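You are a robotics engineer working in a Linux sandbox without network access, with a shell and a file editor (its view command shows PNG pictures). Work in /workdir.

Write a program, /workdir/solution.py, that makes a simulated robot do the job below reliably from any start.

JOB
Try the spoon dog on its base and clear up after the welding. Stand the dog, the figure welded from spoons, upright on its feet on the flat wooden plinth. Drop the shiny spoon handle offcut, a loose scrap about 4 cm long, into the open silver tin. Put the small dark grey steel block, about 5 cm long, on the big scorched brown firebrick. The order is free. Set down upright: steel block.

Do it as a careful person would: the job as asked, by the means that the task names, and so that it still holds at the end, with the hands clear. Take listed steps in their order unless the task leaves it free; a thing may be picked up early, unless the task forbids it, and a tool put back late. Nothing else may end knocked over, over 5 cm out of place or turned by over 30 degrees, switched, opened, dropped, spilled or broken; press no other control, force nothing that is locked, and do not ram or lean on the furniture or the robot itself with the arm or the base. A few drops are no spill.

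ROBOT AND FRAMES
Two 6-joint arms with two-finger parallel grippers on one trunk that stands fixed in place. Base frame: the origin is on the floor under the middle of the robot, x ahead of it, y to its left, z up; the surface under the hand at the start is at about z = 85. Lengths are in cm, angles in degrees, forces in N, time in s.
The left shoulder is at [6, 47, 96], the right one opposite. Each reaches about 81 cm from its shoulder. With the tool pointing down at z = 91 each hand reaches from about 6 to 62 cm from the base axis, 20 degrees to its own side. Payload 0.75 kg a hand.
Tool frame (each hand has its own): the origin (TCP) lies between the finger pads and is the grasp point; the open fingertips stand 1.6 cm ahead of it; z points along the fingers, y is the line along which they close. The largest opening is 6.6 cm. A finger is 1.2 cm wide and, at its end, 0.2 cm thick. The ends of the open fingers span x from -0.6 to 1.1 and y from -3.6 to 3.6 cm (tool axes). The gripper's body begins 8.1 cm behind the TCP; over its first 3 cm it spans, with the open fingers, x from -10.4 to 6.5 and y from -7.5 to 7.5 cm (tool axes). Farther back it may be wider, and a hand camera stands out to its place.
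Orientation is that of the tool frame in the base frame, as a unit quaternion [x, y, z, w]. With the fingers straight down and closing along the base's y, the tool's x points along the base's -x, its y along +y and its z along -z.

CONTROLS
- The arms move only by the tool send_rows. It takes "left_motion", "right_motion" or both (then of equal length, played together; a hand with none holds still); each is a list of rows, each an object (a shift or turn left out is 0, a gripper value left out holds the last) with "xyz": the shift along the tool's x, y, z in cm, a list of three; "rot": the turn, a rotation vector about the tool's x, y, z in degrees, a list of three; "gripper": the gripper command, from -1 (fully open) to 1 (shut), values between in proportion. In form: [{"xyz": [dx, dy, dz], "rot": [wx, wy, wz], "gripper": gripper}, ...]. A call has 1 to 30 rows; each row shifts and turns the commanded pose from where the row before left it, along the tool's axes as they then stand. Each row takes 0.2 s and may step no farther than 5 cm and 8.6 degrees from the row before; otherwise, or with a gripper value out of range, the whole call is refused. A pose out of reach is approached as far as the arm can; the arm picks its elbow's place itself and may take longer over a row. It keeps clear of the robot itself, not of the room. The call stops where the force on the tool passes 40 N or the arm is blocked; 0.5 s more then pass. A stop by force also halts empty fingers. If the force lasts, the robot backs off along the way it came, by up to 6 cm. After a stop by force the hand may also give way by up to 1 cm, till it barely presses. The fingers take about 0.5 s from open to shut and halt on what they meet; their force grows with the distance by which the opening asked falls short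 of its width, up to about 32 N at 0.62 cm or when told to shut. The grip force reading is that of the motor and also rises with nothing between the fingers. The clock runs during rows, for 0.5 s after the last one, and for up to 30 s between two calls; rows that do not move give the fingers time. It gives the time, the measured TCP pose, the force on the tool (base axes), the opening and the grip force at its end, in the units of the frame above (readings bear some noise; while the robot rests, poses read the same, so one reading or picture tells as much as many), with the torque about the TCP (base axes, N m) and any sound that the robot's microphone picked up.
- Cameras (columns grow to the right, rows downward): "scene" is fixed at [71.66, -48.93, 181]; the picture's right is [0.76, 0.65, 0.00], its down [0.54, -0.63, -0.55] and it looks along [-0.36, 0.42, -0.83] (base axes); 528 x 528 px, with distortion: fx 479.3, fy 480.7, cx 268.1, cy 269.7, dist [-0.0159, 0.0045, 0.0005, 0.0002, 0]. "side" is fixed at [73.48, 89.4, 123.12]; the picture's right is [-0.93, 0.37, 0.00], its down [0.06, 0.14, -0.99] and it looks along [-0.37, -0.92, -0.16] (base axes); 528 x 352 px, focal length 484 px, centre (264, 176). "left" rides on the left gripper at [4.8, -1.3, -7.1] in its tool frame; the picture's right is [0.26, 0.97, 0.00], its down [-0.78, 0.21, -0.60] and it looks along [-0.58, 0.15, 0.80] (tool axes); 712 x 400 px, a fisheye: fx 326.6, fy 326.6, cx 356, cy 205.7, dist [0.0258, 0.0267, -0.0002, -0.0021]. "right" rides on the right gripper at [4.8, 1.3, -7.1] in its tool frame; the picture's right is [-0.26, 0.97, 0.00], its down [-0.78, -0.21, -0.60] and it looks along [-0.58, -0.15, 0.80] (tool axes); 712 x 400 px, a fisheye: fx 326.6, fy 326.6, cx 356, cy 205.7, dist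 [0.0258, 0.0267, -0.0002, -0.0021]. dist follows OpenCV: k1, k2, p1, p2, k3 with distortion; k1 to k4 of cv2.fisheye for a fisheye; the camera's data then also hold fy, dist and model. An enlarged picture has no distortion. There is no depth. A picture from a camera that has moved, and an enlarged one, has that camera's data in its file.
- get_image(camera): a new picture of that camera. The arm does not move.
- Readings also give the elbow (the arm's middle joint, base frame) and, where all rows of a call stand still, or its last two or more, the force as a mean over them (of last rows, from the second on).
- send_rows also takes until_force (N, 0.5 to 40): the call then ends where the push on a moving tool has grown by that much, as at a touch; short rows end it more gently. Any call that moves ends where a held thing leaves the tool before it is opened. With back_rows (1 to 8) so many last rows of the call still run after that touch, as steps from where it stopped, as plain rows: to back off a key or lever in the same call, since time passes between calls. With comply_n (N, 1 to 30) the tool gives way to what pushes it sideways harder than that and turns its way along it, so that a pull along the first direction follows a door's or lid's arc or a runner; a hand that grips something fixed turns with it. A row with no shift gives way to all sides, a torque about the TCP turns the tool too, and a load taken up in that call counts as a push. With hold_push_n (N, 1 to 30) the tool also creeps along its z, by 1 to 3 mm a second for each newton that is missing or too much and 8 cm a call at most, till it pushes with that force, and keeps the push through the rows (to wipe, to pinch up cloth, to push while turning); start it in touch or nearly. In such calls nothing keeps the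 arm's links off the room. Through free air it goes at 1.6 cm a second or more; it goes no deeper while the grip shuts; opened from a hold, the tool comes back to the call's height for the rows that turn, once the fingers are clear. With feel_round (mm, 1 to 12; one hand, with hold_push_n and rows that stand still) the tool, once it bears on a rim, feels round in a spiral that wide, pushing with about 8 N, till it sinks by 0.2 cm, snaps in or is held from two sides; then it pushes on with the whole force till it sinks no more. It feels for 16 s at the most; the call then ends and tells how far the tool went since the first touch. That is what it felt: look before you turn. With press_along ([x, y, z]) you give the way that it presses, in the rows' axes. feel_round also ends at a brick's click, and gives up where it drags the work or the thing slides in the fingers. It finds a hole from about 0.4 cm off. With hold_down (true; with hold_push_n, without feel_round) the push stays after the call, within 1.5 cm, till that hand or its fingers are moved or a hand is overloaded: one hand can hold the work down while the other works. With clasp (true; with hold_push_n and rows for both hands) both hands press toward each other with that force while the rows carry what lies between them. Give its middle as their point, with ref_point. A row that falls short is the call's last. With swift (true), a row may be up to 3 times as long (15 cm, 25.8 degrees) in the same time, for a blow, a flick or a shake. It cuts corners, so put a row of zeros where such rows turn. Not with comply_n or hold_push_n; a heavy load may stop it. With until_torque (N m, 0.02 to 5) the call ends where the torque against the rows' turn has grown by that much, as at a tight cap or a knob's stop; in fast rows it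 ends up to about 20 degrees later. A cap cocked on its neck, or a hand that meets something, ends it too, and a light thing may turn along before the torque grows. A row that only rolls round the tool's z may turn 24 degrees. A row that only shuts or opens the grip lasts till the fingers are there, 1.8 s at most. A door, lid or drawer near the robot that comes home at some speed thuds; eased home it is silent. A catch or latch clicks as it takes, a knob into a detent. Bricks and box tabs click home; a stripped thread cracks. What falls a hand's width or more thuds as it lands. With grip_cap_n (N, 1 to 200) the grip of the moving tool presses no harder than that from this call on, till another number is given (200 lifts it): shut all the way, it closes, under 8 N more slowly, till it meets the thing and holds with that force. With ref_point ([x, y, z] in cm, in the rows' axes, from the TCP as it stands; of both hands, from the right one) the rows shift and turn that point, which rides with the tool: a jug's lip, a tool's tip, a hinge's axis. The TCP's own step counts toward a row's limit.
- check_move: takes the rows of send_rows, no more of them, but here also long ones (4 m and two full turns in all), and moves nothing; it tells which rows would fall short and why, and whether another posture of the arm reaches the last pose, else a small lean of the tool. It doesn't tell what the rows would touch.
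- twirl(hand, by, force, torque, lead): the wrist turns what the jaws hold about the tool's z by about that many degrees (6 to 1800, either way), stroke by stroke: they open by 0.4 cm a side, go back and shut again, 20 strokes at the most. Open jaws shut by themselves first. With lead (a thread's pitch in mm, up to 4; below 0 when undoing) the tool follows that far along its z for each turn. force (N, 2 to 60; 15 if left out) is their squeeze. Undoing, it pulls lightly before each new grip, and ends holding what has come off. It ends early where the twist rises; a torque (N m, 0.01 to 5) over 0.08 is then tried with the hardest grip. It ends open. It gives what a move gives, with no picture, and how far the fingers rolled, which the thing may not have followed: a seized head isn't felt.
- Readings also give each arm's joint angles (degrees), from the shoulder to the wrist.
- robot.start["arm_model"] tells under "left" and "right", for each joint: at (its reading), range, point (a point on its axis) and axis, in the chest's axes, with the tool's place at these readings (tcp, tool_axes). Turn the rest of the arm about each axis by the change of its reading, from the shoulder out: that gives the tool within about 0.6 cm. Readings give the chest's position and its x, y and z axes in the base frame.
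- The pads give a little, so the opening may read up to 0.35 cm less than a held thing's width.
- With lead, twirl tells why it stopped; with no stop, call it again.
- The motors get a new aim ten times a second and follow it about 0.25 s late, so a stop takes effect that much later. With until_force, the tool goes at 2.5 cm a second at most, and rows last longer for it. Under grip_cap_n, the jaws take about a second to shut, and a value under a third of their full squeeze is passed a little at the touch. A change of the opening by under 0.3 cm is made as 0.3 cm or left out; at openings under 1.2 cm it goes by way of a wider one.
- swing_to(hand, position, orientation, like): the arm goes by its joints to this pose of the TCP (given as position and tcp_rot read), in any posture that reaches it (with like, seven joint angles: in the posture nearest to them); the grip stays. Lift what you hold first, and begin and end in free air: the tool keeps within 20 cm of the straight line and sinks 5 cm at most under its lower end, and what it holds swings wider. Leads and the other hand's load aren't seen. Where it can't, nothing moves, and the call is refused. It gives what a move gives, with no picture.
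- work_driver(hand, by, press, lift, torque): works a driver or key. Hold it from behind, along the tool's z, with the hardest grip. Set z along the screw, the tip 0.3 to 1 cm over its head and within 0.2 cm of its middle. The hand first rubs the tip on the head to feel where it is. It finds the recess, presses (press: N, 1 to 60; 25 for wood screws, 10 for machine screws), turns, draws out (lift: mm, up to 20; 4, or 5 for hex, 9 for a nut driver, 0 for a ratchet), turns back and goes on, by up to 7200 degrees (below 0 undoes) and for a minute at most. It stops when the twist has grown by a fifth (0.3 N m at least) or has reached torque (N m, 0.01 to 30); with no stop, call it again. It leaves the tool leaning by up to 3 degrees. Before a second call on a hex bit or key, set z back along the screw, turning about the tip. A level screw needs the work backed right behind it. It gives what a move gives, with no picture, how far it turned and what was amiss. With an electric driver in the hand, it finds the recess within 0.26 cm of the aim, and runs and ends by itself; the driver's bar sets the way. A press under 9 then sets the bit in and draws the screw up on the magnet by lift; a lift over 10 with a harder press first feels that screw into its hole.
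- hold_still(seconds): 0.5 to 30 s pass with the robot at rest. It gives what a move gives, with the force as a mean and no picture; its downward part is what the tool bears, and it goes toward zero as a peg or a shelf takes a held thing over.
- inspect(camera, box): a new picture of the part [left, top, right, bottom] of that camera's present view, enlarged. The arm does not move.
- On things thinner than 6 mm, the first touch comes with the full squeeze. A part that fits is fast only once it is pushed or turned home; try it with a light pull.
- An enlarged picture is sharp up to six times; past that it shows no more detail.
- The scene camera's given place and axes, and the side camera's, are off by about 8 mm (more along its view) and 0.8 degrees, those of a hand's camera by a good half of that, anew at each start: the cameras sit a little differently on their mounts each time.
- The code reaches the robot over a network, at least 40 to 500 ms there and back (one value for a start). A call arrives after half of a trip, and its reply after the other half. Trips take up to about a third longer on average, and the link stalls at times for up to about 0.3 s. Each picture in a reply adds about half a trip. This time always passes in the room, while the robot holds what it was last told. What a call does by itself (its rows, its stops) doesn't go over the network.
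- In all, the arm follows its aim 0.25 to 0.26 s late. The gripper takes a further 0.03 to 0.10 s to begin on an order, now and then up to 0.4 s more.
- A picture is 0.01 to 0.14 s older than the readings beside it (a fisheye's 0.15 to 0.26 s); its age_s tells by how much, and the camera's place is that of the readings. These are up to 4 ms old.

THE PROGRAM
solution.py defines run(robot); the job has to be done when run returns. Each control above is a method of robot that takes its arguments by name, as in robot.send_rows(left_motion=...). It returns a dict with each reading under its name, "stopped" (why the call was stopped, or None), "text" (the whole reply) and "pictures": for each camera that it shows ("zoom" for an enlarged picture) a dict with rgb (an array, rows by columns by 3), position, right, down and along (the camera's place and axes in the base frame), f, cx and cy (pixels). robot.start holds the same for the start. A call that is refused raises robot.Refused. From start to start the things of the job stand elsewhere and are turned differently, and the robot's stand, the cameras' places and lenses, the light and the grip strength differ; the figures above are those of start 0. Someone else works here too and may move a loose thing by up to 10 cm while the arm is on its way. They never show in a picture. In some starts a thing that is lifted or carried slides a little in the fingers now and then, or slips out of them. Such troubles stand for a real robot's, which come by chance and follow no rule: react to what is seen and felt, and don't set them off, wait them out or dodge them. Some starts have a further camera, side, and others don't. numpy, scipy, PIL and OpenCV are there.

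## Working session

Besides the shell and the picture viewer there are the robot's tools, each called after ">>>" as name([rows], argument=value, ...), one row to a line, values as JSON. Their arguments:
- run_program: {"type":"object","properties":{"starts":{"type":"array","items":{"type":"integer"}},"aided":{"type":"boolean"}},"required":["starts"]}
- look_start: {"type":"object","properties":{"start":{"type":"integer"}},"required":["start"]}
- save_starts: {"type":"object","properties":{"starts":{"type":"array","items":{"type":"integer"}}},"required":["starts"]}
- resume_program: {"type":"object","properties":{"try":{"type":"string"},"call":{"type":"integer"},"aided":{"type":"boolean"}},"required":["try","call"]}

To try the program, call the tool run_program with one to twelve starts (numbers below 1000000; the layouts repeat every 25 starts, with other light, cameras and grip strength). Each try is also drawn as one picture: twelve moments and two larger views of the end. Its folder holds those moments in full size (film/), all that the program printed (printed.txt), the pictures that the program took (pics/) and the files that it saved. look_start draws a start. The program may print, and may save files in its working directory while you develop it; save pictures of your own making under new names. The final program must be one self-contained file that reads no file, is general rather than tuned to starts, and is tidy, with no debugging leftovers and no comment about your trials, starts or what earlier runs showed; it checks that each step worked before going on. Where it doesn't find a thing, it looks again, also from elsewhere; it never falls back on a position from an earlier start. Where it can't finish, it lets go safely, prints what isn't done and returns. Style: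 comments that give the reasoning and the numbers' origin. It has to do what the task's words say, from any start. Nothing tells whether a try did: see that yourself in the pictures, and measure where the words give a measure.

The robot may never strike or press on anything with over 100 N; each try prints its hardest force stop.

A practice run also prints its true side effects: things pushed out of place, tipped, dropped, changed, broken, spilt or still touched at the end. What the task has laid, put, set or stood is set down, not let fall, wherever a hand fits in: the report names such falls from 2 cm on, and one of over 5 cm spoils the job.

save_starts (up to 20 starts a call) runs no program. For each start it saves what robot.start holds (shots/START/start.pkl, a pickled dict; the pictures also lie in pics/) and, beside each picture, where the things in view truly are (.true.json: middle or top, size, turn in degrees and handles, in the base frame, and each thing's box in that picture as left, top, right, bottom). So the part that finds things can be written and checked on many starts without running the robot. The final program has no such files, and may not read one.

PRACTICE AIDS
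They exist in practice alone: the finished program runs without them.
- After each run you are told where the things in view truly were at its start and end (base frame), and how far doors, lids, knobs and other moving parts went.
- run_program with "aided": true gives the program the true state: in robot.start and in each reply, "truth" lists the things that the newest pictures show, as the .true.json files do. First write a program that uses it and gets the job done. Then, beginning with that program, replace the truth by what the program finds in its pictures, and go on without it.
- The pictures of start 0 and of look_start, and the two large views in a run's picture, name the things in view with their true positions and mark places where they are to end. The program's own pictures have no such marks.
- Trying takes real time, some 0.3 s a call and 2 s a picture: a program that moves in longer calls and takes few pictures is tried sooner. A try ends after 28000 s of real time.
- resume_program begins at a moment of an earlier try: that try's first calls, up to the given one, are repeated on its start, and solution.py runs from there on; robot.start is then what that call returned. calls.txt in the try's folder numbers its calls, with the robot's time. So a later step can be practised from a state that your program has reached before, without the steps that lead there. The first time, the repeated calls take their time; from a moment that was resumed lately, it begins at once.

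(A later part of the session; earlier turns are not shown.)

>>> run_program(starts=[1072,1073,1074,1075,1076,1077,1078,1079,1080,1081,1082,1083])

```text
start 1072: the program ran to its end; ended at 272 s after 96 calls; force stops 0; side effects: none; picture: runs/063_start1072/film.png
truly, at the start (base frame, cm): spoon dog middle [43.6, 17.8, 96.2], turned -152.0 degrees; wooden plinth middle [35.8, -4.7, 88.2], turned -171.0 degrees; spoon handle offcut middle [30.4, 39.5, 87.5], turned -112.0 degrees; quench tin middle [74.3, 22.3, 90.7], turned 10.0 degrees; steel block middle [25.2, 30.7, 88.2], turned 27.0 degrees; scorched firebrick middle [41.9, 36.8, 88.5], turned -90.0 degrees; lamp arm middle [51.0, -50.4, 120.1], turned to 0.0 degrees (shut 0.0, open 35.0); earth clamp lever middle [26.3, 50.0, 89.8], turned to -1.0 degrees (shut 0.0, open 22.0); lamp button middle [48.6, -51.2, 86.6], slid to -0.0 (shut 0.0, open 0.4); earth clamp middle [26.3, 49.6, 86.2], turned -90.0 degrees; bent spoon leg middle [37.6, 59.5, 91.1], turned -110.0 degrees; welding plate middle [38.8, 14.7, 86.0], turned -90.0 degrees
truly, at the end (base frame, cm): spoon dog middle [36.6, -4.2, 98.7], turned -174.0 degrees; wooden plinth middle [35.8, -4.7, 88.2], turned -171.0 degrees; spoon handle offcut middle [73.0, 23.9, 85.9], turned -34.0 degrees; quench tin middle [74.4, 22.2, 90.7], turned 10.0 degrees; steel block middle [43.8, 37.4, 91.1], turned 59.0 degrees; scorched firebrick middle [41.9, 36.8, 88.5], turned -90.0 degrees; earth clamp lever middle [26.3, 50.0, 89.8], turned to -1.0 degrees (shut 0.0, open 22.0); earth clamp middle [26.3, 49.6, 86.2], turned -90.0 degrees; lamp arm middle [51.0, -50.4, 120.1], turned to 0.0 degrees (shut 0.0, open 35.0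); bent spoon leg middle [37.6, 59.5, 91.1], turned -110.0 degrees; lamp button middle [48.6, -51.2, 86.6], slid to -0.0 (shut 0.0, open 0.4); pliers middle [49.8, 56.1, 85.8], turned 90.0 degrees
truly, parts that move: lamp arm turns from 0 (shut) to 35 (open) degrees: 0 at the start, 0 to 0 on the way, 0 at the end; earth clamp lever turns from 0 (shut) to 22 (open) degrees: -1 at the start, -1 to -1 on the way, -1 at the end; lamp button slides from 0 (shut) to 4 (open) mm: -0 at the start, -0 to -0 on the way, -0 at the end; lamp head turns from 0 (shut) to 60 (open) degrees: 0 at the start, 0 to 0 on the way, 0 at the end; top bench drawer slides from 0 (shut) to 380 (open) mm: 0 at the start, 0 to 0 on the way, 0 at the end; tape hook slides from 0 (shut) to 70 (open) mm: -0 at the start, -0 to -0 on the way, -0 at the end
spoon dog to the plinth: done
steel block to the firebrick: done
offcut to the tin: done

start 1073: the program ran to its end; ended at 310 s after 123 calls; force stops 0; side effects: none; picture: runs/063_start1073/film.png
truly, at the start (base frame, cm): spoon dog middle [43.6, 7.8, 96.2], turned -152.0 degrees; wooden plinth middle [36.8, -15.6, 88.2], turned 10.0 degrees; spoon handle offcut middle [30.4, 29.5, 87.5], turned -112.0 degrees; quench tin middle [68.0, 6.3, 90.7], turned -155.0 degrees; steel block middle [25.9, 18.0, 88.2], turned -162.0 degrees; scorched firebrick middle [41.9, 26.8, 88.5], turned -90.0 degrees; lamp arm middle [51.0, -60.4, 120.1], turned to 0.0 degrees (shut 0.0, open 35.0); earth clamp lever middle [26.3, 40.0, 89.8], turned to -1.0 degrees (shut 0.0, open 22.0); lamp head middle [23.8, -46.7, 149.3], turned to 0.0 degrees (shut 0.0, open 60.0); welding plate middle [38.8, 4.7, 86.0], turned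 -90.0 degrees; earth clamp middle [26.3, 39.6, 86.2], turned -90.0 degrees; lamp button middle [48.6, -61.2, 86.6], slid to -0.0 (shut 0.0, open 0.4); bent spoon leg middle [37.6, 49.5, 91.1], turned -110.0 degrees; bent spoon leg middle [32.9, 56.7, 91.1], turned -80.0 degrees; pliers middle [49.8, 46.1, 85.8], turned 90.0 degrees
truly, at the end (base frame, cm): spoon dog middle [37.7, -15.4, 98.7], turned -169.0 degrees; wooden plinth middle [36.8, -15.6, 88.2], turned 10.0 degrees; spoon handle offcut middle [67.4, 6.9, 85.9], turned -28.0 degrees; quench tin middle [68.0, 6.3, 90.7], turned -155.0 degrees; steel block middle [44.7, 20.8, 91.1], turned -161.0 degrees; scorched firebrick middle [42.6, 20.3, 88.5], turned -85.0 degrees; earth clamp lever middle [26.3, 40.0, 89.8], turned to -1.0 degrees (shut 0.0, open 22.0); bent spoon leg middle [32.9, 56.7, 91.1], turned -80.0 degrees; bent spoon leg middle [37.6, 49.5, 91.1], turned -110.0 degrees; earth clamp middle [26.3, 39.6, 86.2], turned -90.0 degrees; lamp arm middle [51.0, -60.4, 120.1], turned to 0.0 degrees (shut 0.0, open 35.0); lamp head middle [23.8, -46.7, 149.3], turned to 0.0 degrees (shut 0.0, open 60.0); teaspoon middle [31.5, 71.0, 85.4], turned -90.0 degrees; pliers middle [49.8, 46.1, 85.8], turned 90.0 degrees; teaspoon middle [39.9, 68.5, 85.4], turned -93.0 degrees; lamp button middle [48.6, -61.2, 86.6], slid to -0.0 (shut 0.0, open 0.4)
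truly, parts that move: lamp arm turns from 0 (shut) to 35 (open) degrees: 0 at the start, 0 to 0 on the way, 0 at the end; earth clamp lever turns from 0 (shut) to 22 (open) degrees: -1 at the start, -1 to -1 on the way, -1 at the end; lamp head turns from 0 (shut) to 60 (open) degrees: 0 at the start, 0 to 0 on the way, 0 at the end; lamp button slides from 0 (shut) to 4 (open) mm: -0 at the start, -0 to -0 on the way, -0 at the end; top bench drawer slides from 0 (shut) to 380 (open) mm: 0 at the start, 0 to 0 on the way, 0 at the end; tape hook slides from 0 (shut) to 70 (open) mm: -0 at the start, -0 to -0 on the way, -0 at the end
the firebrick is not where it was
the steel block is not where it should be
spoon dog to the plinth: done
steel block to the firebrick: done
offcut to the tin: done

start 1074: the program ran to its end; ended at 225 s after 94 calls; force stops 0; side effects: none; picture: runs/063_start1074/film.png
truly, at the start (base frame, cm): spoon dog middle [43.6, 2.8, 96.2], turned -152.0 degrees; wooden plinth middle [38.5, -19.1, 88.2], turned 176.0 degrees; spoon handle offcut middle [30.4, 24.5, 87.5], turned -112.0 degrees; quench tin middle [70.0, 10.8, 90.7], turned -154.0 degrees; steel block middle [25.7, 8.5, 88.2], turned -89.0 degrees; scorched firebrick middle [41.9, 21.8, 88.5], turned -90.0 degrees; earth clamp lever middle [26.3, 35.0, 89.8], turned to -1.0 degrees (shut 0.0, open 22.0); welding plate middle [38.8, -0.3, 86.0], turned -90.0 degrees; earth clamp middle [26.3, 34.6, 86.2], turned -90.0 degrees; bent spoon leg middle [37.6, 44.5, 91.1], turned -110.0 degrees; bent spoon leg middle [32.9, 51.7, 91.1], turned -80.0 degrees; pliers middle [49.8, 41.1, 85.8], turned 90.0 degrees; broken firebrick middle [59.9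, 36.0, 86.5], turned -90.0 degrees
truly, at the end (base frame, cm): spoon dog middle [39.3, -17.4, 98.7], turned -170.0 degrees; wooden plinth middle [38.5, -19.1, 88.2], turned 176.0 degrees; spoon handle offcut middle [71.3, 12.3, 85.9], turned -89.0 degrees; quench tin middle [70.0, 10.8, 90.7], turned -154.0 degrees; steel block middle [44.0, 22.7, 91.1], turned -60.0 degrees; scorched firebrick middle [41.9, 21.8, 88.5], turned -90.0 degrees; bent spoon leg middle [32.9, 51.7, 91.1], turned -80.0 degrees; earth clamp lever middle [26.3, 35.0, 89.8], turned to -1.0 degrees (shut 0.0, open 22.0); bent spoon leg middle [37.6, 44.5, 91.1], turned -110.0 degrees; earth clamp middle [26.3, 34.6, 86.2], turned -90.0 degrees; lamp arm middle [51.0, -65.4, 120.1], turned to 0.0 degrees (shut 0.0, open 35.0); teaspoon middle [31.5, 66.0, 85.4], turned -90.0 degrees; lamp head middle [23.8, -51.7, 149.3], turned to 0.0 degrees (shut 0.0, open 60.0); teaspoon middle [39.9, 63.5, 85.4], turned -93.0 degrees; pliers middle [49.8, 41.1, 85.8], turned 90.0 degrees; lamp button middle [48.6, -66.2, 86.6], slid to -0.0 (shut 0.0, open 0.4)
truly, parts that move: earth clamp lever turns from 0 (shut) to 22 (open) degrees: -1 at the start, -1 to -1 on the way, -1 at the end; spoon handle turns from 0 (shut) to 90 (open) degrees: 0 at the start, 0 to 0 on the way, 0 at the end; lamp arm turns from 0 (shut) to 35 (open) degrees: 0 at the start, 0 to 0 on the way, 0 at the end; lamp head turns from 0 (shut) to 60 (open) degrees: 0 at the start, 0 to 0 on the way, 0 at the end; lamp button slides from 0 (shut) to 4 (open) mm: -0 at the start, -0 to -0 on the way, -0 at the end; top bench drawer slides from 0 (shut) to 380 (open) mm: 0 at the start, 0 to 0 on the way, 0 at the end
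spoon dog to the plinth: done
steel block to the firebrick: done
offcut to the tin: done

start 1075: the program ran to its end; ended at 301 s after 120 calls; force stops 0; side effects: none; picture: runs/063_start1075/film.png
truly, at the start (base frame, cm): spoon dog middle [43.6, -12.2, 96.2], turned -152.0 degrees; wooden plinth middle [40.0, -33.6, 88.2], turned -172.0 degrees; spoon handle offcut middle [30.4, 9.5, 87.5], turned -112.0 degrees; quench tin middle [72.0, -18.6, 90.7], turned 3.0 degrees; steel block middle [25.6, -5.9, 88.2], turned -11.0 degrees; scorched firebrick middle [41.9, 6.8, 88.5], turned -90.0 degrees; bent spoon leg middle [32.9, 36.7, 91.1], turned -80.0 degrees; teaspoon middle [31.5, 51.0, 85.4], turned -90.0 degrees; welding plate middle [38.7, -15.3, 86.0], turned -90.0 degrees; teaspoon middle [39.9, 48.5, 85.4], turned -93.0 degrees; bent spoon leg middle [37.6, 29.5, 91.1], turned -110.0 degrees; teaspoon middle [44.7, 48.0, 85.4], turned -86.0 degrees; spoon handle middle [34.2, 62.5, 85.4], turned to 0.0 degrees (shut 0.0, open 90.0); spoon handle middle [39.2, 61.5, 85.4], turned to 0.0 degrees (shut 0.0, open 90.0); spoon handle middle [44.8, 61.5, 85.4], turned to 0.0 degrees (shut 0.0, open 90.0); earth clamp lever middle [26.3, 20.0, 89.8], turned to -1.0 degrees (shut 0.0, open 22.0)
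truly, at the end (base frame, cm): spoon dog middle [40.9, -33.4, 98.7], turned -171.0 degrees; wooden plinth middle [40.0, -33.6, 88.2], turned -172.0 degrees; quench tin middle [72.0, -18.6, 90.7], turned 3.0 degrees; steel block middle [44.2, 7.0, 91.1], turned 14.0 degrees; scorched firebrick middle [41.9, 6.8, 88.5], turned -90.0 degrees; bent spoon leg middle [32.9, 36.7, 91.1], turned -80.0 degrees; teaspoon middle [31.5, 51.0, 85.4], turned -90.0 degrees; teaspoon middle [39.9, 48.5, 85.4], turned -93.0 degrees; spoon handle middle [34.2, 62.5, 85.4], turned to 0.0 degrees (shut 0.0, open 90.0); bent spoon leg middle [37.6, 29.5, 91.1], turned -110.0 degrees; spoon handle middle [39.2, 61.5, 85.4], turned to 0.0 degrees (shut 0.0, open 90.0); teaspoon middle [44.7, 48.0, 85.4], turned -86.0 degrees; earth clamp lever middle [26.3, 20.0, 89.8], turned to -1.0 degrees (shut 0.0, open 22.0); spoon handle middle [44.8, 61.5, 85.4], turned to 0.0 degrees (shut 0.0, open 90.0); tablespoon middle [34.0, 73.4, 85.5], turned -89.0 degrees; earth clamp middle [26.3, 19.5, 86.2], turned -90.0 degrees
truly, parts that move: spoon handle turns from 0 (shut) to 90 (open) degrees: 0 at the start, 0 to 0 on the way, 0 at the end; spoon handle turns from 0 (shut) to 90 (open) degrees: 0 at the start, 0 to 0 on the way, 0 at the end; spoon handle turns from 0 (shut) to 90 (open) degrees: 0 at the start, 0 to 0 on the way, 0 at the end; earth clamp lever turns from 0 (shut) to 22 (open) degrees: -1 at the start, -1.1 to -1 on the way, -1 at the end; lamp head turns from 0 (shut) to 60 (open) degrees: 0 at the start, 0 to 0 on the way, 0 at the end; lamp arm turns from 0 (shut) to 35 (open) degrees: 0 at the start, 0 to 0 on the way, 0 at the end; top bench drawer slides from 0 (shut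) to 380 (open) mm: 0 at the start, 0 to 0 on the way, 0 at the end; spoon handle turns from 0 (shut) to 90 (open) degrees: 0 at the start, 0 to 0 on the way, 0 at the end
the steel block is not where it should be
spoon dog to the plinth: done
steel block to the firebrick: done
offcut to the tin: done

start 1076: the program ran to its end; ended at 222 s after 95 calls; force stops 0; side effects: none; picture: runs/063_start1076/film.png
truly, at the start (base frame, cm): spoon dog middle [48.6, 12.8, 96.2], turned -152.0 degrees; wooden plinth middle [43.1, -11.9, 88.2], turned 17.0 degrees; spoon handle offcut middle [35.4, 34.5, 87.5], turned -112.0 degrees; quench tin middle [72.6, 13.8, 90.7], turned -92.0 degrees; steel block middle [31.3, 9.8, 88.2], turned 129.0 degrees; scorched firebrick middle [46.9, 31.8, 88.5], turned -90.0 degrees; lamp arm middle [56.0, -55.4, 120.1], turned to 0.0 degrees (shut 0.0, open 35.0); welding plate middle [43.8, 9.7, 86.0], turned -90.0 degrees; earth clamp lever middle [31.3, 45.0, 89.8], turned to -1.0 degrees (shut 0.0, open 22.0); lamp button middle [53.6, -56.2, 86.6], slid to -0.0 (shut 0.0, open 0.4); earth clamp middle [31.3, 44.6, 86.2], turned -90.0 degrees; bent spoon leg middle [42.6, 54.5, 91.1], turned -110.0 degrees
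truly, at the end (base frame, cm): spoon dog middle [44.1, -11.7, 98.7], turned -163.0 degrees; wooden plinth middle [43.1, -11.9, 88.2], turned 17.0 degrees; spoon handle offcut middle [70.2, 13.8, 85.9], turned 93.0 degrees; quench tin middle [72.6, 13.9, 90.7], turned -92.0 degrees; steel block middle [48.7, 32.4, 91.1], turned 163.0 degrees; scorched firebrick middle [46.9, 31.8, 88.5], turned -90.0 degrees; earth clamp lever middle [31.3, 45.0, 89.8], turned to -1.0 degrees (shut 0.0, open 22.0); earth clamp middle [31.3, 44.6, 86.2], turned -90.0 degrees; bent spoon leg middle [42.6, 54.5, 91.1], turned -110.0 degrees; bent spoon leg middle [37.9, 61.7, 91.1], turned -80.0 degrees; lamp arm middle [56.0, -55.4, 120.1], turned to 0.0 degrees (shut 0.0, open 35.0); lamp button middle [53.6, -56.2, 86.6], slid to -0.0 (shut 0.0, open 0.4); pliers middle [54.8, 51.1, 85.8], turned 90.0 degrees
truly, parts that move: lamp arm turns from 0 (shut) to 35 (open) degrees: 0 at the start, 0 to 0 on the way, 0 at the end; earth clamp lever turns from 0 (shut) to 22 (open) degrees: -1 at the start, -1 to -1 on the way, -1 at the end; lamp button slides from 0 (shut) to 4 (open) mm: -0 at the start, -0 to -0 on the way, -0 at the end; lamp head turns from 0 (shut) to 60 (open) degrees: 0 at the start, 0 to 0 on the way, 0 at the end; top bench drawer slides from 0 (shut) to 380 (open) mm: 0 at the start, 0 to 0 on the way, 0 at the end; tape hook slides from 0 (shut) to 70 (open) mm: -0 at the start, -0 to -0 on the way, -0 at the end
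spoon dog to the plinth: done
steel block to the firebrick: done
offcut to the tin: done

start 1077: the program ran to its end; ended at 234 s after 103 calls; force stops 0; side effects: none; picture: runs/063_start1077/film.png
truly, at the start (base frame, cm): spoon dog middle [43.6, 7.8, 96.2], turned -152.0 degrees; wooden plinth middle [34.4, -16.0, 88.2], turned 1.0 degrees; spoon handle offcut middle [30.4, 29.5, 87.5], turned -112.0 degrees; quench tin middle [66.0, 7.4, 90.7], turned -114.0 degrees; steel block middle [25.7, 12.4, 88.2], turned -164.0 degrees; scorched firebrick middle [41.9, 26.8, 88.5], turned -90.0 degrees; lamp arm middle [51.0, -60.4, 120.1], turned to 0.0 degrees (shut 0.0, open 35.0); earth clamp lever middle [26.3, 40.0, 89.8], turned to -1.0 degrees (shut 0.0, open 22.0); lamp head middle [23.8, -46.7, 149.3], turned to 0.0 degrees (shut 0.0, open 60.0); earth clamp middle [26.3, 39.6, 86.2], turned -90.0 degrees; welding plate middle [38.8, 4.7, 86.0], turned -90.0 degrees; lamp button middle [48.6, -61.2, 86.6], slid to -0.0 (shut 0.0, open 0.4); bent spoon leg middle [37.6, 49.5, 91.1], turned -110.0 degrees; bent spoon leg middle [32.9, 56.7, 91.1], turned -80.0 degrees; pliers middle [49.8, 46.1, 85.8], turned 90.0 degrees
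truly, at the end (base frame, cm): spoon dog middle [35.2, -13.9, 98.7], turned -164.0 degrees; wooden plinth middle [34.4, -16.0, 88.2], turned 1.0 degrees; spoon handle offcut middle [67.1, 5.9, 85.9], turned 61.0 degrees; quench tin middle [66.0, 7.3, 90.7], turned -114.0 degrees; steel block middle [43.7, 27.3, 91.1], turned -135.0 degrees; scorched firebrick middle [41.9, 26.8, 88.5], turned -90.0 degrees; earth clamp lever middle [26.3, 40.0, 89.8], turned to -1.0 degrees (shut 0.0, open 22.0); bent spoon leg middle [32.9, 56.7, 91.1], turned -80.0 degrees; bent spoon leg middle [37.6, 49.5, 91.1], turned -110.0 degrees; earth clamp middle [26.3, 39.6, 86.2], turned -90.0 degrees; lamp arm middle [51.0, -60.4, 120.1], turned to 0.0 degrees (shut 0.0, open 35.0); lamp head middle [23.8, -46.7, 149.3], turned to 0.0 degrees (shut 0.0, open 60.0); pliers middle [49.8, 46.1, 85.8], turned 90.0 degrees; lamp button middle [48.6, -61.2, 86.6], slid to -0.0 (shut 0.0, open 0.4)
truly, parts that move: lamp arm turns from 0 (shut) to 35 (open) degrees: 0 at the start, 0 to 0 on the way, 0 at the end; earth clamp lever turns from 0 (shut) to 22 (open) degrees: -1 at the start, -1 to -1 on the way, -1 at the end; lamp head turns from 0 (shut) to 60 (open) degrees: 0 at the start, 0 to 0 on the way, 0 at the end; lamp button slides from 0 (shut) to 4 (open) mm: -0 at the start, -0 to -0 on the way, -0 at the end; top bench drawer slides from 0 (shut) to 380 (open) mm: 0 at the start, 0 to 0 on the way, 0 at the end
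spoon dog to the plinth: done
steel block to the firebrick: done
offcut to the tin: done

start 1078: the program ran to its end; ended at 246 s after 98 calls; force stops 0; side effects: none; picture: runs/063_start1078/film.png
truly, at the start (base frame, cm): spoon dog middle [43.6, -12.2, 96.2], turned -152.0 degrees; wooden plinth middle [34.2, -37.9, 88.2], turned -6.0 degrees; spoon handle offcut middle [30.4, 9.5, 87.5], turned -112.0 degrees; quench tin middle [71.5, -13.1, 90.7], turned -126.0 degrees; steel block middle [26.4, -16.0, 88.2], turned 42.0 degrees; scorched firebrick middle [41.9, 6.8, 88.5], turned -90.0 degrees; bent spoon leg middle [32.9, 36.7, 91.1], turned -80.0 degrees; teaspoon middle [31.5, 51.0, 85.4], turned -90.0 degrees; teaspoon middle [39.9, 48.5, 85.4], turned -93.0 degrees; bent spoon leg middle [37.6, 29.5, 91.1], turned -110.0 degrees; teaspoon middle [44.6, 48.0, 85.4], turned -86.0 degrees; lamp arm middle [51.0, -80.4, 120.1], turned to 0.0 degrees (shut 0.0, open 35.0); spoon handle middle [34.1, 62.5, 85.4], turned to 0.0 degrees (shut 0.0, open 90.0); spoon handle middle [39.2, 61.5, 85.4], turned to 0.0 degrees (shut 0.0, open 90.0); lamp head middle [23.8, -66.7, 149.3], turned to 0.0 degrees (shut 0.0, open 60.0); spoon handle middle [44.8, 61.5, 85.4], turned to 0.0 degrees (shut 0.0, open 90.0)
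truly, at the end (base frame, cm): spoon dog middle [34.9, -38.0, 98.7], turned 176.0 degrees; wooden plinth middle [34.2, -37.9, 88.2], turned -6.0 degrees; spoon handle offcut middle [69.5, -13.2, 85.9], turned 13.0 degrees; quench tin middle [71.5, -13.1, 90.7], turned -126.0 degrees; steel block middle [43.9, 7.6, 91.1], turned 90.0 degrees; scorched firebrick middle [41.9, 6.8, 88.5], turned -90.0 degrees; bent spoon leg middle [32.9, 36.7, 91.1], turned -80.0 degrees; teaspoon middle [31.5, 51.0, 85.4], turned -90.0 degrees; teaspoon middle [39.9, 48.5, 85.4], turned -93.0 degrees; bent spoon leg middle [37.6, 29.5, 91.1], turned -110.0 degrees; teaspoon middle [44.6, 48.0, 85.4], turned -86.0 degrees; earth clamp lever middle [26.3, 20.0, 89.8], turned to -1.0 degrees (shut 0.0, open 22.0); earth clamp middle [26.3, 19.6, 86.2], turned -90.0 degrees; lamp head middle [23.8, -66.7, 149.3], turned to 0.0 degrees (shut 0.0, open 60.0); welding torch middle [54.0, 48.6, 86.4], turned -90.0 degrees; lamp arm middle [51.0, -80.4, 120.1], turned to 0.0 degrees (shut 0.0, open 35.0)
truly, parts that move: lamp arm turns from 0 (shut) to 35 (open) degrees: 0 at the start, 0 to 0 on the way, 0 at the end; spoon handle turns from 0 (shut) to 90 (open) degrees: 0 at the start, 0 to 0 on the way, 0 at the end; spoon handle turns from 0 (shut) to 90 (open) degrees: 0 at the start, 0 to 0 on the way, 0 at the end; lamp head turns from 0 (shut) to 60 (open) degrees: 0 at the start, 0 to 0 on the way, 0 at the end; spoon handle turns from 0 (shut) to 90 (open) degrees: 0 at the start, 0 to 0 on the way, 0 at the end; earth clamp lever turns from 0 (shut) to 22 (open) degrees: -1 at the start, -1.1 to -1 on the way, -1 at the end; spoon handle turns from 0 (shut) to 90 (open) degrees: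 0 at the start, 0 to 0 on the way, 0 at the end; tape hook slides from 0 (shut) to 70 (open) mm: -0 at the start, -0 to -0 on the way, -0 at the end
spoon dog to the plinth: done
steel block to the firebrick: done
offcut to the tin: done

start 1079: the program ran to its end; ended at 212 s after 92 calls; force stops 0; side effects: none; picture: runs/063_start1079/film.png
truly, at the start (base frame, cm): spoon dog middle [43.6, 12.8, 96.2], turned -152.0 degrees; wooden plinth middle [38.0, -7.9, 88.2], turned -176.0 degrees; spoon handle offcut middle [30.4, 34.5, 87.5], turned -112.0 degrees; quench tin middle [71.6, 14.7, 90.7], turned 132.0 degrees; steel block middle [27.5, 18.1, 88.2], turned -8.0 degrees; scorched firebrick middle [41.9, 31.8, 88.5], turned -90.0 degrees; lamp arm middle [51.0, -55.4, 120.1], turned to 0.0 degrees (shut 0.0, open 35.0); earth clamp lever middle [26.3, 45.0, 89.8], turned to -1.0 degrees (shut 0.0, open 22.0); earth clamp middle [26.3, 44.6, 86.2], turned -90.0 degrees; lamp head middle [23.8, -41.7, 149.3], turned to 0.0 degrees (shut 0.0, open 60.0); lamp button middle [48.6, -56.2, 86.6], slid to -0.0 (shut 0.0, open 0.4); bent spoon leg middle [37.6, 54.5, 91.1], turned -110.0 degrees; welding plate middle [38.8, 9.7, 86.0], turned -90.0 degrees; bent spoon leg middle [32.9, 61.7, 91.1], turned -80.0 degrees; pliers middle [49.8, 51.1, 85.8], turned 90.0 degrees; broken firebrick middle [59.9, 46.0, 86.5], turned -90.0 degrees
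truly, at the end (base frame, cm): spoon dog middle [38.8, -5.8, 98.7], turned -161.0 degrees; wooden plinth middle [38.0, -7.9, 88.2], turned -176.0 degrees; spoon handle offcut middle [73.1, 16.7, 85.9], turned 173.0 degrees; quench tin middle [71.6, 14.7, 90.7], turned 132.0 degrees; steel block middle [43.8, 32.4, 91.1], turned 30.0 degrees; scorched firebrick middle [41.9, 31.8, 88.5], turned -90.0 degrees; earth clamp lever middle [26.3, 45.0, 89.8], turned to -1.0 degrees (shut 0.0, open 22.0); earth clamp middle [26.3, 44.6, 86.2], turned -90.0 degrees; bent spoon leg middle [37.6, 54.5, 91.1], turned -110.0 degrees; lamp arm middle [51.0, -55.4, 120.1], turned to 0.0 degrees (shut 0.0, open 35.0); lamp head middle [23.8, -41.7, 149.3], turned to 0.0 degrees (shut 0.0, open 60.0); lamp button middle [48.6, -56.2, 86.6], slid to -0.0 (shut 0.0, open 0.4); pliers middle [49.8, 51.1, 85.8], turned 90.0 degrees
truly, parts that move: lamp arm turns from 0 (shut) to 35 (open) degrees: 0 at the start, 0 to 0 on the way, 0 at the end; earth clamp lever turns from 0 (shut) to 22 (open) degrees: -1 at the start, -1 to -1 on the way, -1 at the end; lamp head turns from 0 (shut) to 60 (open) degrees: 0 at the start, 0 to 0 on the way, 0 at the end; lamp button slides from 0 (shut) to 4 (open) mm: -0 at the start, -0 to -0 on the way, -0 at the end; top bench drawer slides from 0 (shut) to 380 (open) mm: 0 at the start, 0 to 0 on the way, 0 at the end; tape hook slides from 0 (shut) to 70 (open) mm: -0 at the start, -0 to -0 on the way, -0 at the end
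spoon dog to the plinth: done
steel block to the firebrick: done
offcut to the tin: done

start 1080: the program ran to its end; ended at 281 s after 122 calls; force stops 0; side effects: none; picture: runs/063_start1080/film.png
truly, at the start (base frame, cm): spoon dog middle [43.6, 2.8, 96.2], turned -152.0 degrees; wooden plinth middle [39.5, -17.6, 88.2], turned 0.0 degrees; spoon handle offcut middle [30.4, 24.5, 87.5], turned -112.0 degrees; quench tin middle [69.3, 9.8, 90.7], turned -21.0 degrees; steel block middle [26.7, 6.3, 88.2], turned -174.0 degrees; scorched firebrick middle [41.9, 21.8, 88.5], turned -90.0 degrees; lamp arm middle [51.0, -65.4, 120.1], turned to 0.0 degrees (shut 0.0, open 35.0); earth clamp lever middle [26.3, 35.0, 89.8], turned to -1.0 degrees (shut 0.0, open 22.0); earth clamp middle [26.3, 34.6, 86.2], turned -90.0 degrees; welding plate middle [38.8, -0.3, 86.0], turned -90.0 degrees; bent spoon leg middle [37.6, 44.5, 91.1], turned -110.0 degrees; lamp button middle [48.6, -66.2, 86.6], slid to -0.0 (shut 0.0, open 0.4); bent spoon leg middle [32.9, 51.7, 91.1], turned -80.0 degrees; pliers middle [49.8, 41.1, 85.8], turned 90.0 degrees; broken firebrick middle [59.9, 36.0, 86.5], turned -90.0 degrees
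truly, at the end (base frame, cm): spoon dog middle [40.7, -15.6, 98.7], turned -165.0 degrees; wooden plinth middle [39.5, -17.6, 88.2], turned 0.0 degrees; spoon handle offcut middle [67.5, 12.9, 85.9], turned -152.0 degrees; quench tin middle [69.3, 9.8, 90.7], turned -21.0 degrees; steel block middle [43.8, 22.4, 91.1], turned 44.0 degrees; scorched firebrick middle [41.9, 21.8, 88.5], turned -90.0 degrees; bent spoon leg middle [32.9, 51.7, 91.1], turned -80.0 degrees; earth clamp lever middle [26.3, 35.0, 89.8], turned to -1.0 degrees (shut 0.0, open 22.0); bent spoon leg middle [37.6, 44.5, 91.1], turned -110.0 degrees; earth clamp middle [26.3, 34.6, 86.2], turned -90.0 degrees; teaspoon middle [31.5, 66.0, 85.4], turned -90.0 degrees; lamp arm middle [51.0, -65.4, 120.1], turned to 0.0 degrees (shut 0.0, open 35.0); teaspoon middle [39.9, 63.5, 85.4], turned -93.0 degrees; teaspoon middle [44.6, 63.0, 85.4], turned -86.0 degrees; pliers middle [49.8, 41.1, 85.8], turned 90.0 degrees; spoon handle middle [34.1, 77.5, 85.4], turned to 0.0 degrees (shut 0.0, open 90.0)
truly, parts that move: lamp arm turns from 0 (shut) to 35 (open) degrees: 0 at the start, 0 to 0 on the way, 0 at the end; earth clamp lever turns from 0 (shut) to 22 (open) degrees: -1 at the start, -1 to -1 on the way, -1 at the end; lamp button slides from 0 (shut) to 4 (open) mm: -0 at the start, -0 to -0 on the way, -0 at the end; spoon handle turns from 0 (shut) to 90 (open) degrees: 0 at the start, 0 to 0 on the way, 0 at the end; top bench drawer slides from 0 (shut) to 380 (open) mm: 0 at the start, 0 to 0 on the way, 0 at the end; lamp head turns from 0 (shut) to 60 (open) degrees: 0 at the start, 0 to 0 on the way, 0 at the end; tape hook slides from 0 (shut) to 70 (open) mm: -0 at the start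, -0 to -0 on the way, -0 at the end
the steel block is not where it should be
spoon dog to the plinth: done
steel block to the firebrick: done
offcut to the tin: done

start 1081: the program ran to its end; ended at 323 s after 116 calls; force stops 0; side effects: none; picture: runs/063_start1081/film.png
truly, at the start (base frame, cm): spoon dog middle [43.6, 7.8, 96.2], turned -152.0 degrees; wooden plinth middle [35.9, -16.3, 88.2], turned -11.0 degrees; spoon handle offcut middle [30.4, 29.5, 87.5], turned -112.0 degrees; quench tin middle [67.8, 14.3, 90.7], turned -61.0 degrees; steel block middle [25.9, 6.5, 88.2], turned -135.0 degrees; scorched firebrick middle [41.9, 26.8, 88.5], turned -90.0 degrees; lamp arm middle [51.0, -60.4, 120.1], turned to 0.0 degrees (shut 0.0, open 35.0); earth clamp lever middle [26.3, 40.0, 89.8], turned to -1.0 degrees (shut 0.0, open 22.0); welding plate middle [38.8, 4.7, 86.0], turned -90.0 degrees; earth clamp middle [26.3, 39.6, 86.2], turned -90.0 degrees; lamp button middle [48.6, -61.2, 86.6], slid to -0.0 (shut 0.0, open 0.4); bent spoon leg middle [37.6, 49.5, 91.1], turned -110.0 degrees; bent spoon leg middle [32.9, 56.7, 91.1], turned -80.0 degrees; pliers middle [49.8, 46.1, 85.8], turned 90.0 degrees
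truly, at the end (base frame, cm): spoon dog middle [37.2, -14.7, 98.7], turned -176.0 degrees; wooden plinth middle [35.9, -16.3, 88.2], turned -11.0 degrees; spoon handle offcut middle [70.1, 16.4, 85.9], turned -27.0 degrees; quench tin middle [67.8, 14.3, 90.7], turned -61.0 degrees; steel block middle [43.8, 27.6, 91.1], turned -75.0 degrees; scorched firebrick middle [41.9, 26.8, 88.5], turned -90.0 degrees; earth clamp lever middle [26.3, 40.0, 89.8], turned to -1.0 degrees (shut 0.0, open 22.0); bent spoon leg middle [32.9, 56.7, 91.1], turned -80.0 degrees; bent spoon leg middle [37.6, 49.5, 91.1], turned -110.0 degrees; earth clamp middle [26.3, 39.6, 86.2], turned -90.0 degrees; lamp arm middle [51.0, -60.4, 120.1], turned to 0.0 degrees (shut 0.0, open 35.0); pliers middle [49.8, 46.1, 85.8], turned 90.0 degrees; lamp button middle [48.6, -61.2, 86.6], slid to -0.0 (shut 0.0, open 0.4)
truly, parts that move: lamp arm turns from 0 (shut) to 35 (open) degrees: 0 at the start, 0 to 0 on the way, 0 at the end; earth clamp lever turns from 0 (shut) to 22 (open) degrees: -1 at the start, -1 to -1 on the way, -1 at the end; lamp button slides from 0 (shut) to 4 (open) mm: -0 at the start, -0 to -0 on the way, -0 at the end; lamp head turns from 0 (shut) to 60 (open) degrees: 0 at the start, 0 to 0 on the way, 0 at the end; top bench drawer slides from 0 (shut) to 380 (open) mm: 0 at the start, 0 to 0 on the way, 0 at the end; tape hook slides from 0 (shut) to 70 (open) mm: -0 at the start, -0 to -0 on the way, -0 at the end
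the steel block is not where it should be
spoon dog to the plinth: done
steel block to the firebrick: done
offcut to the tin: done

start 1082: the program ran to its end; ended at 243 s after 99 calls; force stops 0; side effects: none; picture: runs/063_start1082/film.png
truly, at the start (base frame, cm): spoon dog middle [48.6, 7.8, 96.2], turned -152.0 degrees; wooden plinth middle [47.0, -11.1, 88.2], turned -179.0 degrees; spoon handle offcut middle [35.4, 29.5, 87.5], turned -112.0 degrees; quench tin middle [69.9, 15.4, 90.7], turned 94.0 degrees; steel block middle [30.5, 5.1, 88.2], turned -173.0 degrees; scorched firebrick middle [46.9, 26.8, 88.5], turned -90.0 degrees; lamp arm middle [56.0, -60.4, 120.1], turned to 0.0 degrees (shut 0.0, open 35.0); earth clamp lever middle [31.3, 40.0, 89.8], turned to -1.0 degrees (shut 0.0, open 22.0); lamp head middle [28.8, -46.7, 149.3], turned to 0.0 degrees (shut 0.0, open 60.0); earth clamp middle [31.3, 39.6, 86.2], turned -90.0 degrees; welding plate middle [43.8, 4.7, 86.0], turned -90.0 degrees; bent spoon leg middle [42.6, 49.5, 91.1], turned -110.0 degrees; lamp button middle [53.6, -61.2, 86.6], slid to -0.0 (shut 0.0, open 0.4); bent spoon leg middle [37.9, 56.7, 91.1], turned -80.0 degrees
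truly, at the end (base frame, cm): spoon dog middle [47.9, -9.3, 98.7], turned -163.0 degrees; wooden plinth middle [47.0, -11.1, 88.2], turned -179.0 degrees; spoon handle offcut middle [67.2, 14.8, 85.9], turned 51.0 degrees; quench tin middle [69.9, 15.4, 90.7], turned 94.0 degrees; steel block middle [47.2, 18.7, 91.1], turned -146.0 degrees; scorched firebrick middle [45.4, 17.9, 88.5], turned -86.0 degrees; earth clamp lever middle [31.3, 40.0, 89.8], turned to -1.0 degrees (shut 0.0, open 22.0); bent spoon leg middle [37.9, 56.7, 91.1], turned -80.0 degrees; earth clamp middle [31.3, 39.6, 86.2], turned -90.0 degrees; bent spoon leg middle [42.6, 49.5, 91.1], turned -110.0 degrees; lamp head middle [28.8, -46.7, 149.3], turned to 0.0 degrees (shut 0.0, open 60.0); lamp arm middle [56.0, -60.4, 120.1], turned to 0.0 degrees (shut 0.0, open 35.0); pliers middle [54.8, 46.1, 85.8], turned 90.0 degrees; lamp button middle [53.6, -61.2, 86.6], slid to -0.0 (shut 0.0, open 0.4)
truly, parts that move: lamp arm turns from 0 (shut) to 35 (open) degrees: 0 at the start, 0 to 0 on the way, 0 at the end; earth clamp lever turns from 0 (shut) to 22 (open) degrees: -1 at the start, -1 to -1 on the way, -1 at the end; lamp head turns from 0 (shut) to 60 (open) degrees: 0 at the start, 0 to 0 on the way, 0 at the end; lamp button slides from 0 (shut) to 4 (open) mm: -0 at the start, -0 to -0 on the way, -0 at the end; top bench drawer slides from 0 (shut) to 380 (open) mm: 0 at the start, 0 to 0 on the way, 0 at the end
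the firebrick is not where it was
spoon dog to the plinth: done
steel block to the firebrick: done
offcut to the tin: done

start 1083: the program ran to its end; ended at 242 s after 104 calls; force stops 0; side effects: none; picture: runs/063_start1083/film.png
truly, at the start (base frame, cm): spoon dog middle [43.6, -2.2, 96.2], turned -152.0 degrees; wooden plinth middle [41.0, -22.6, 88.2], turned 178.0 degrees; spoon handle offcut middle [30.4, 19.5, 87.5], turned -112.0 degrees; quench tin middle [66.0, -6.9, 90.7], turned -19.0 degrees; steel block middle [25.6, 3.8, 88.2], turned 96.0 degrees; scorched firebrick middle [41.9, 16.8, 88.5], turned -90.0 degrees; earth clamp lever middle [26.3, 30.0, 89.8], turned to -1.0 degrees (shut 0.0, open 22.0); welding plate middle [38.8, -5.3, 86.0], turned -90.0 degrees; earth clamp middle [26.3, 29.6, 86.2], turned -90.0 degrees; bent spoon leg middle [37.6, 39.5, 91.1], turned -110.0 degrees; bent spoon leg middle [32.9, 46.7, 91.1], turned -80.0 degrees; pliers middle [49.8, 36.1, 85.8], turned 90.0 degrees
truly, at the end (base frame, cm): spoon dog middle [41.2, -19.8, 98.7], turned -165.0 degrees; wooden plinth middle [41.0, -22.6, 88.2], turned 178.0 degrees; spoon handle offcut middle [66.2, -6.4, 85.9], turned 167.0 degrees; quench tin middle [66.0, -6.9, 90.7], turned -19.0 degrees; steel block middle [43.7, 17.6, 91.1], turned 120.0 degrees; scorched firebrick middle [41.9, 16.8, 88.5], turned -90.0 degrees; bent spoon leg middle [32.9, 46.7, 91.1], turned -80.0 degrees; bent spoon leg middle [37.6, 39.5, 91.1], turned -110.0 degrees; earth clamp lever middle [26.3, 30.0, 89.8], turned to -1.0 degrees (shut 0.0, open 22.0); earth clamp middle [26.3, 29.6, 86.2], turned -90.0 degrees; lamp arm middle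 [51.0, -70.4, 120.1], turned to 0.0 degrees (shut 0.0, open 35.0); pliers middle [49.8, 36.1, 85.8], turned 90.0 degrees; welding torch middle [54.0, 58.6, 86.4], turned -90.0 degrees
truly, parts that move: earth clamp lever turns from 0 (shut) to 22 (open) degrees: -1 at the start, -1 to -1 on the way, -1 at the end; spoon handle turns from 0 (shut) to 90 (open) degrees: 0 at the start, 0 to 0 on the way, 0 at the end; lamp arm turns from 0 (shut) to 35 (open) degrees: 0 at the start, 0 to 0 on the way, 0 at the end; top bench drawer slides from 0 (shut) to 380 (open) mm: 0 at the start, 0 to 0 on the way, 0 at the end; lamp button slides from 0 (shut) to 4 (open) mm: -0 at the start, -0 to -0 on the way, -0 at the end; lamp head turns from 0 (shut) to 60 (open) degrees: 0 at the start, 0 to 0 on the way, 0 at the end
spoon dog to the plinth: done
steel block to the firebrick: done
offcut to the tin: done
```

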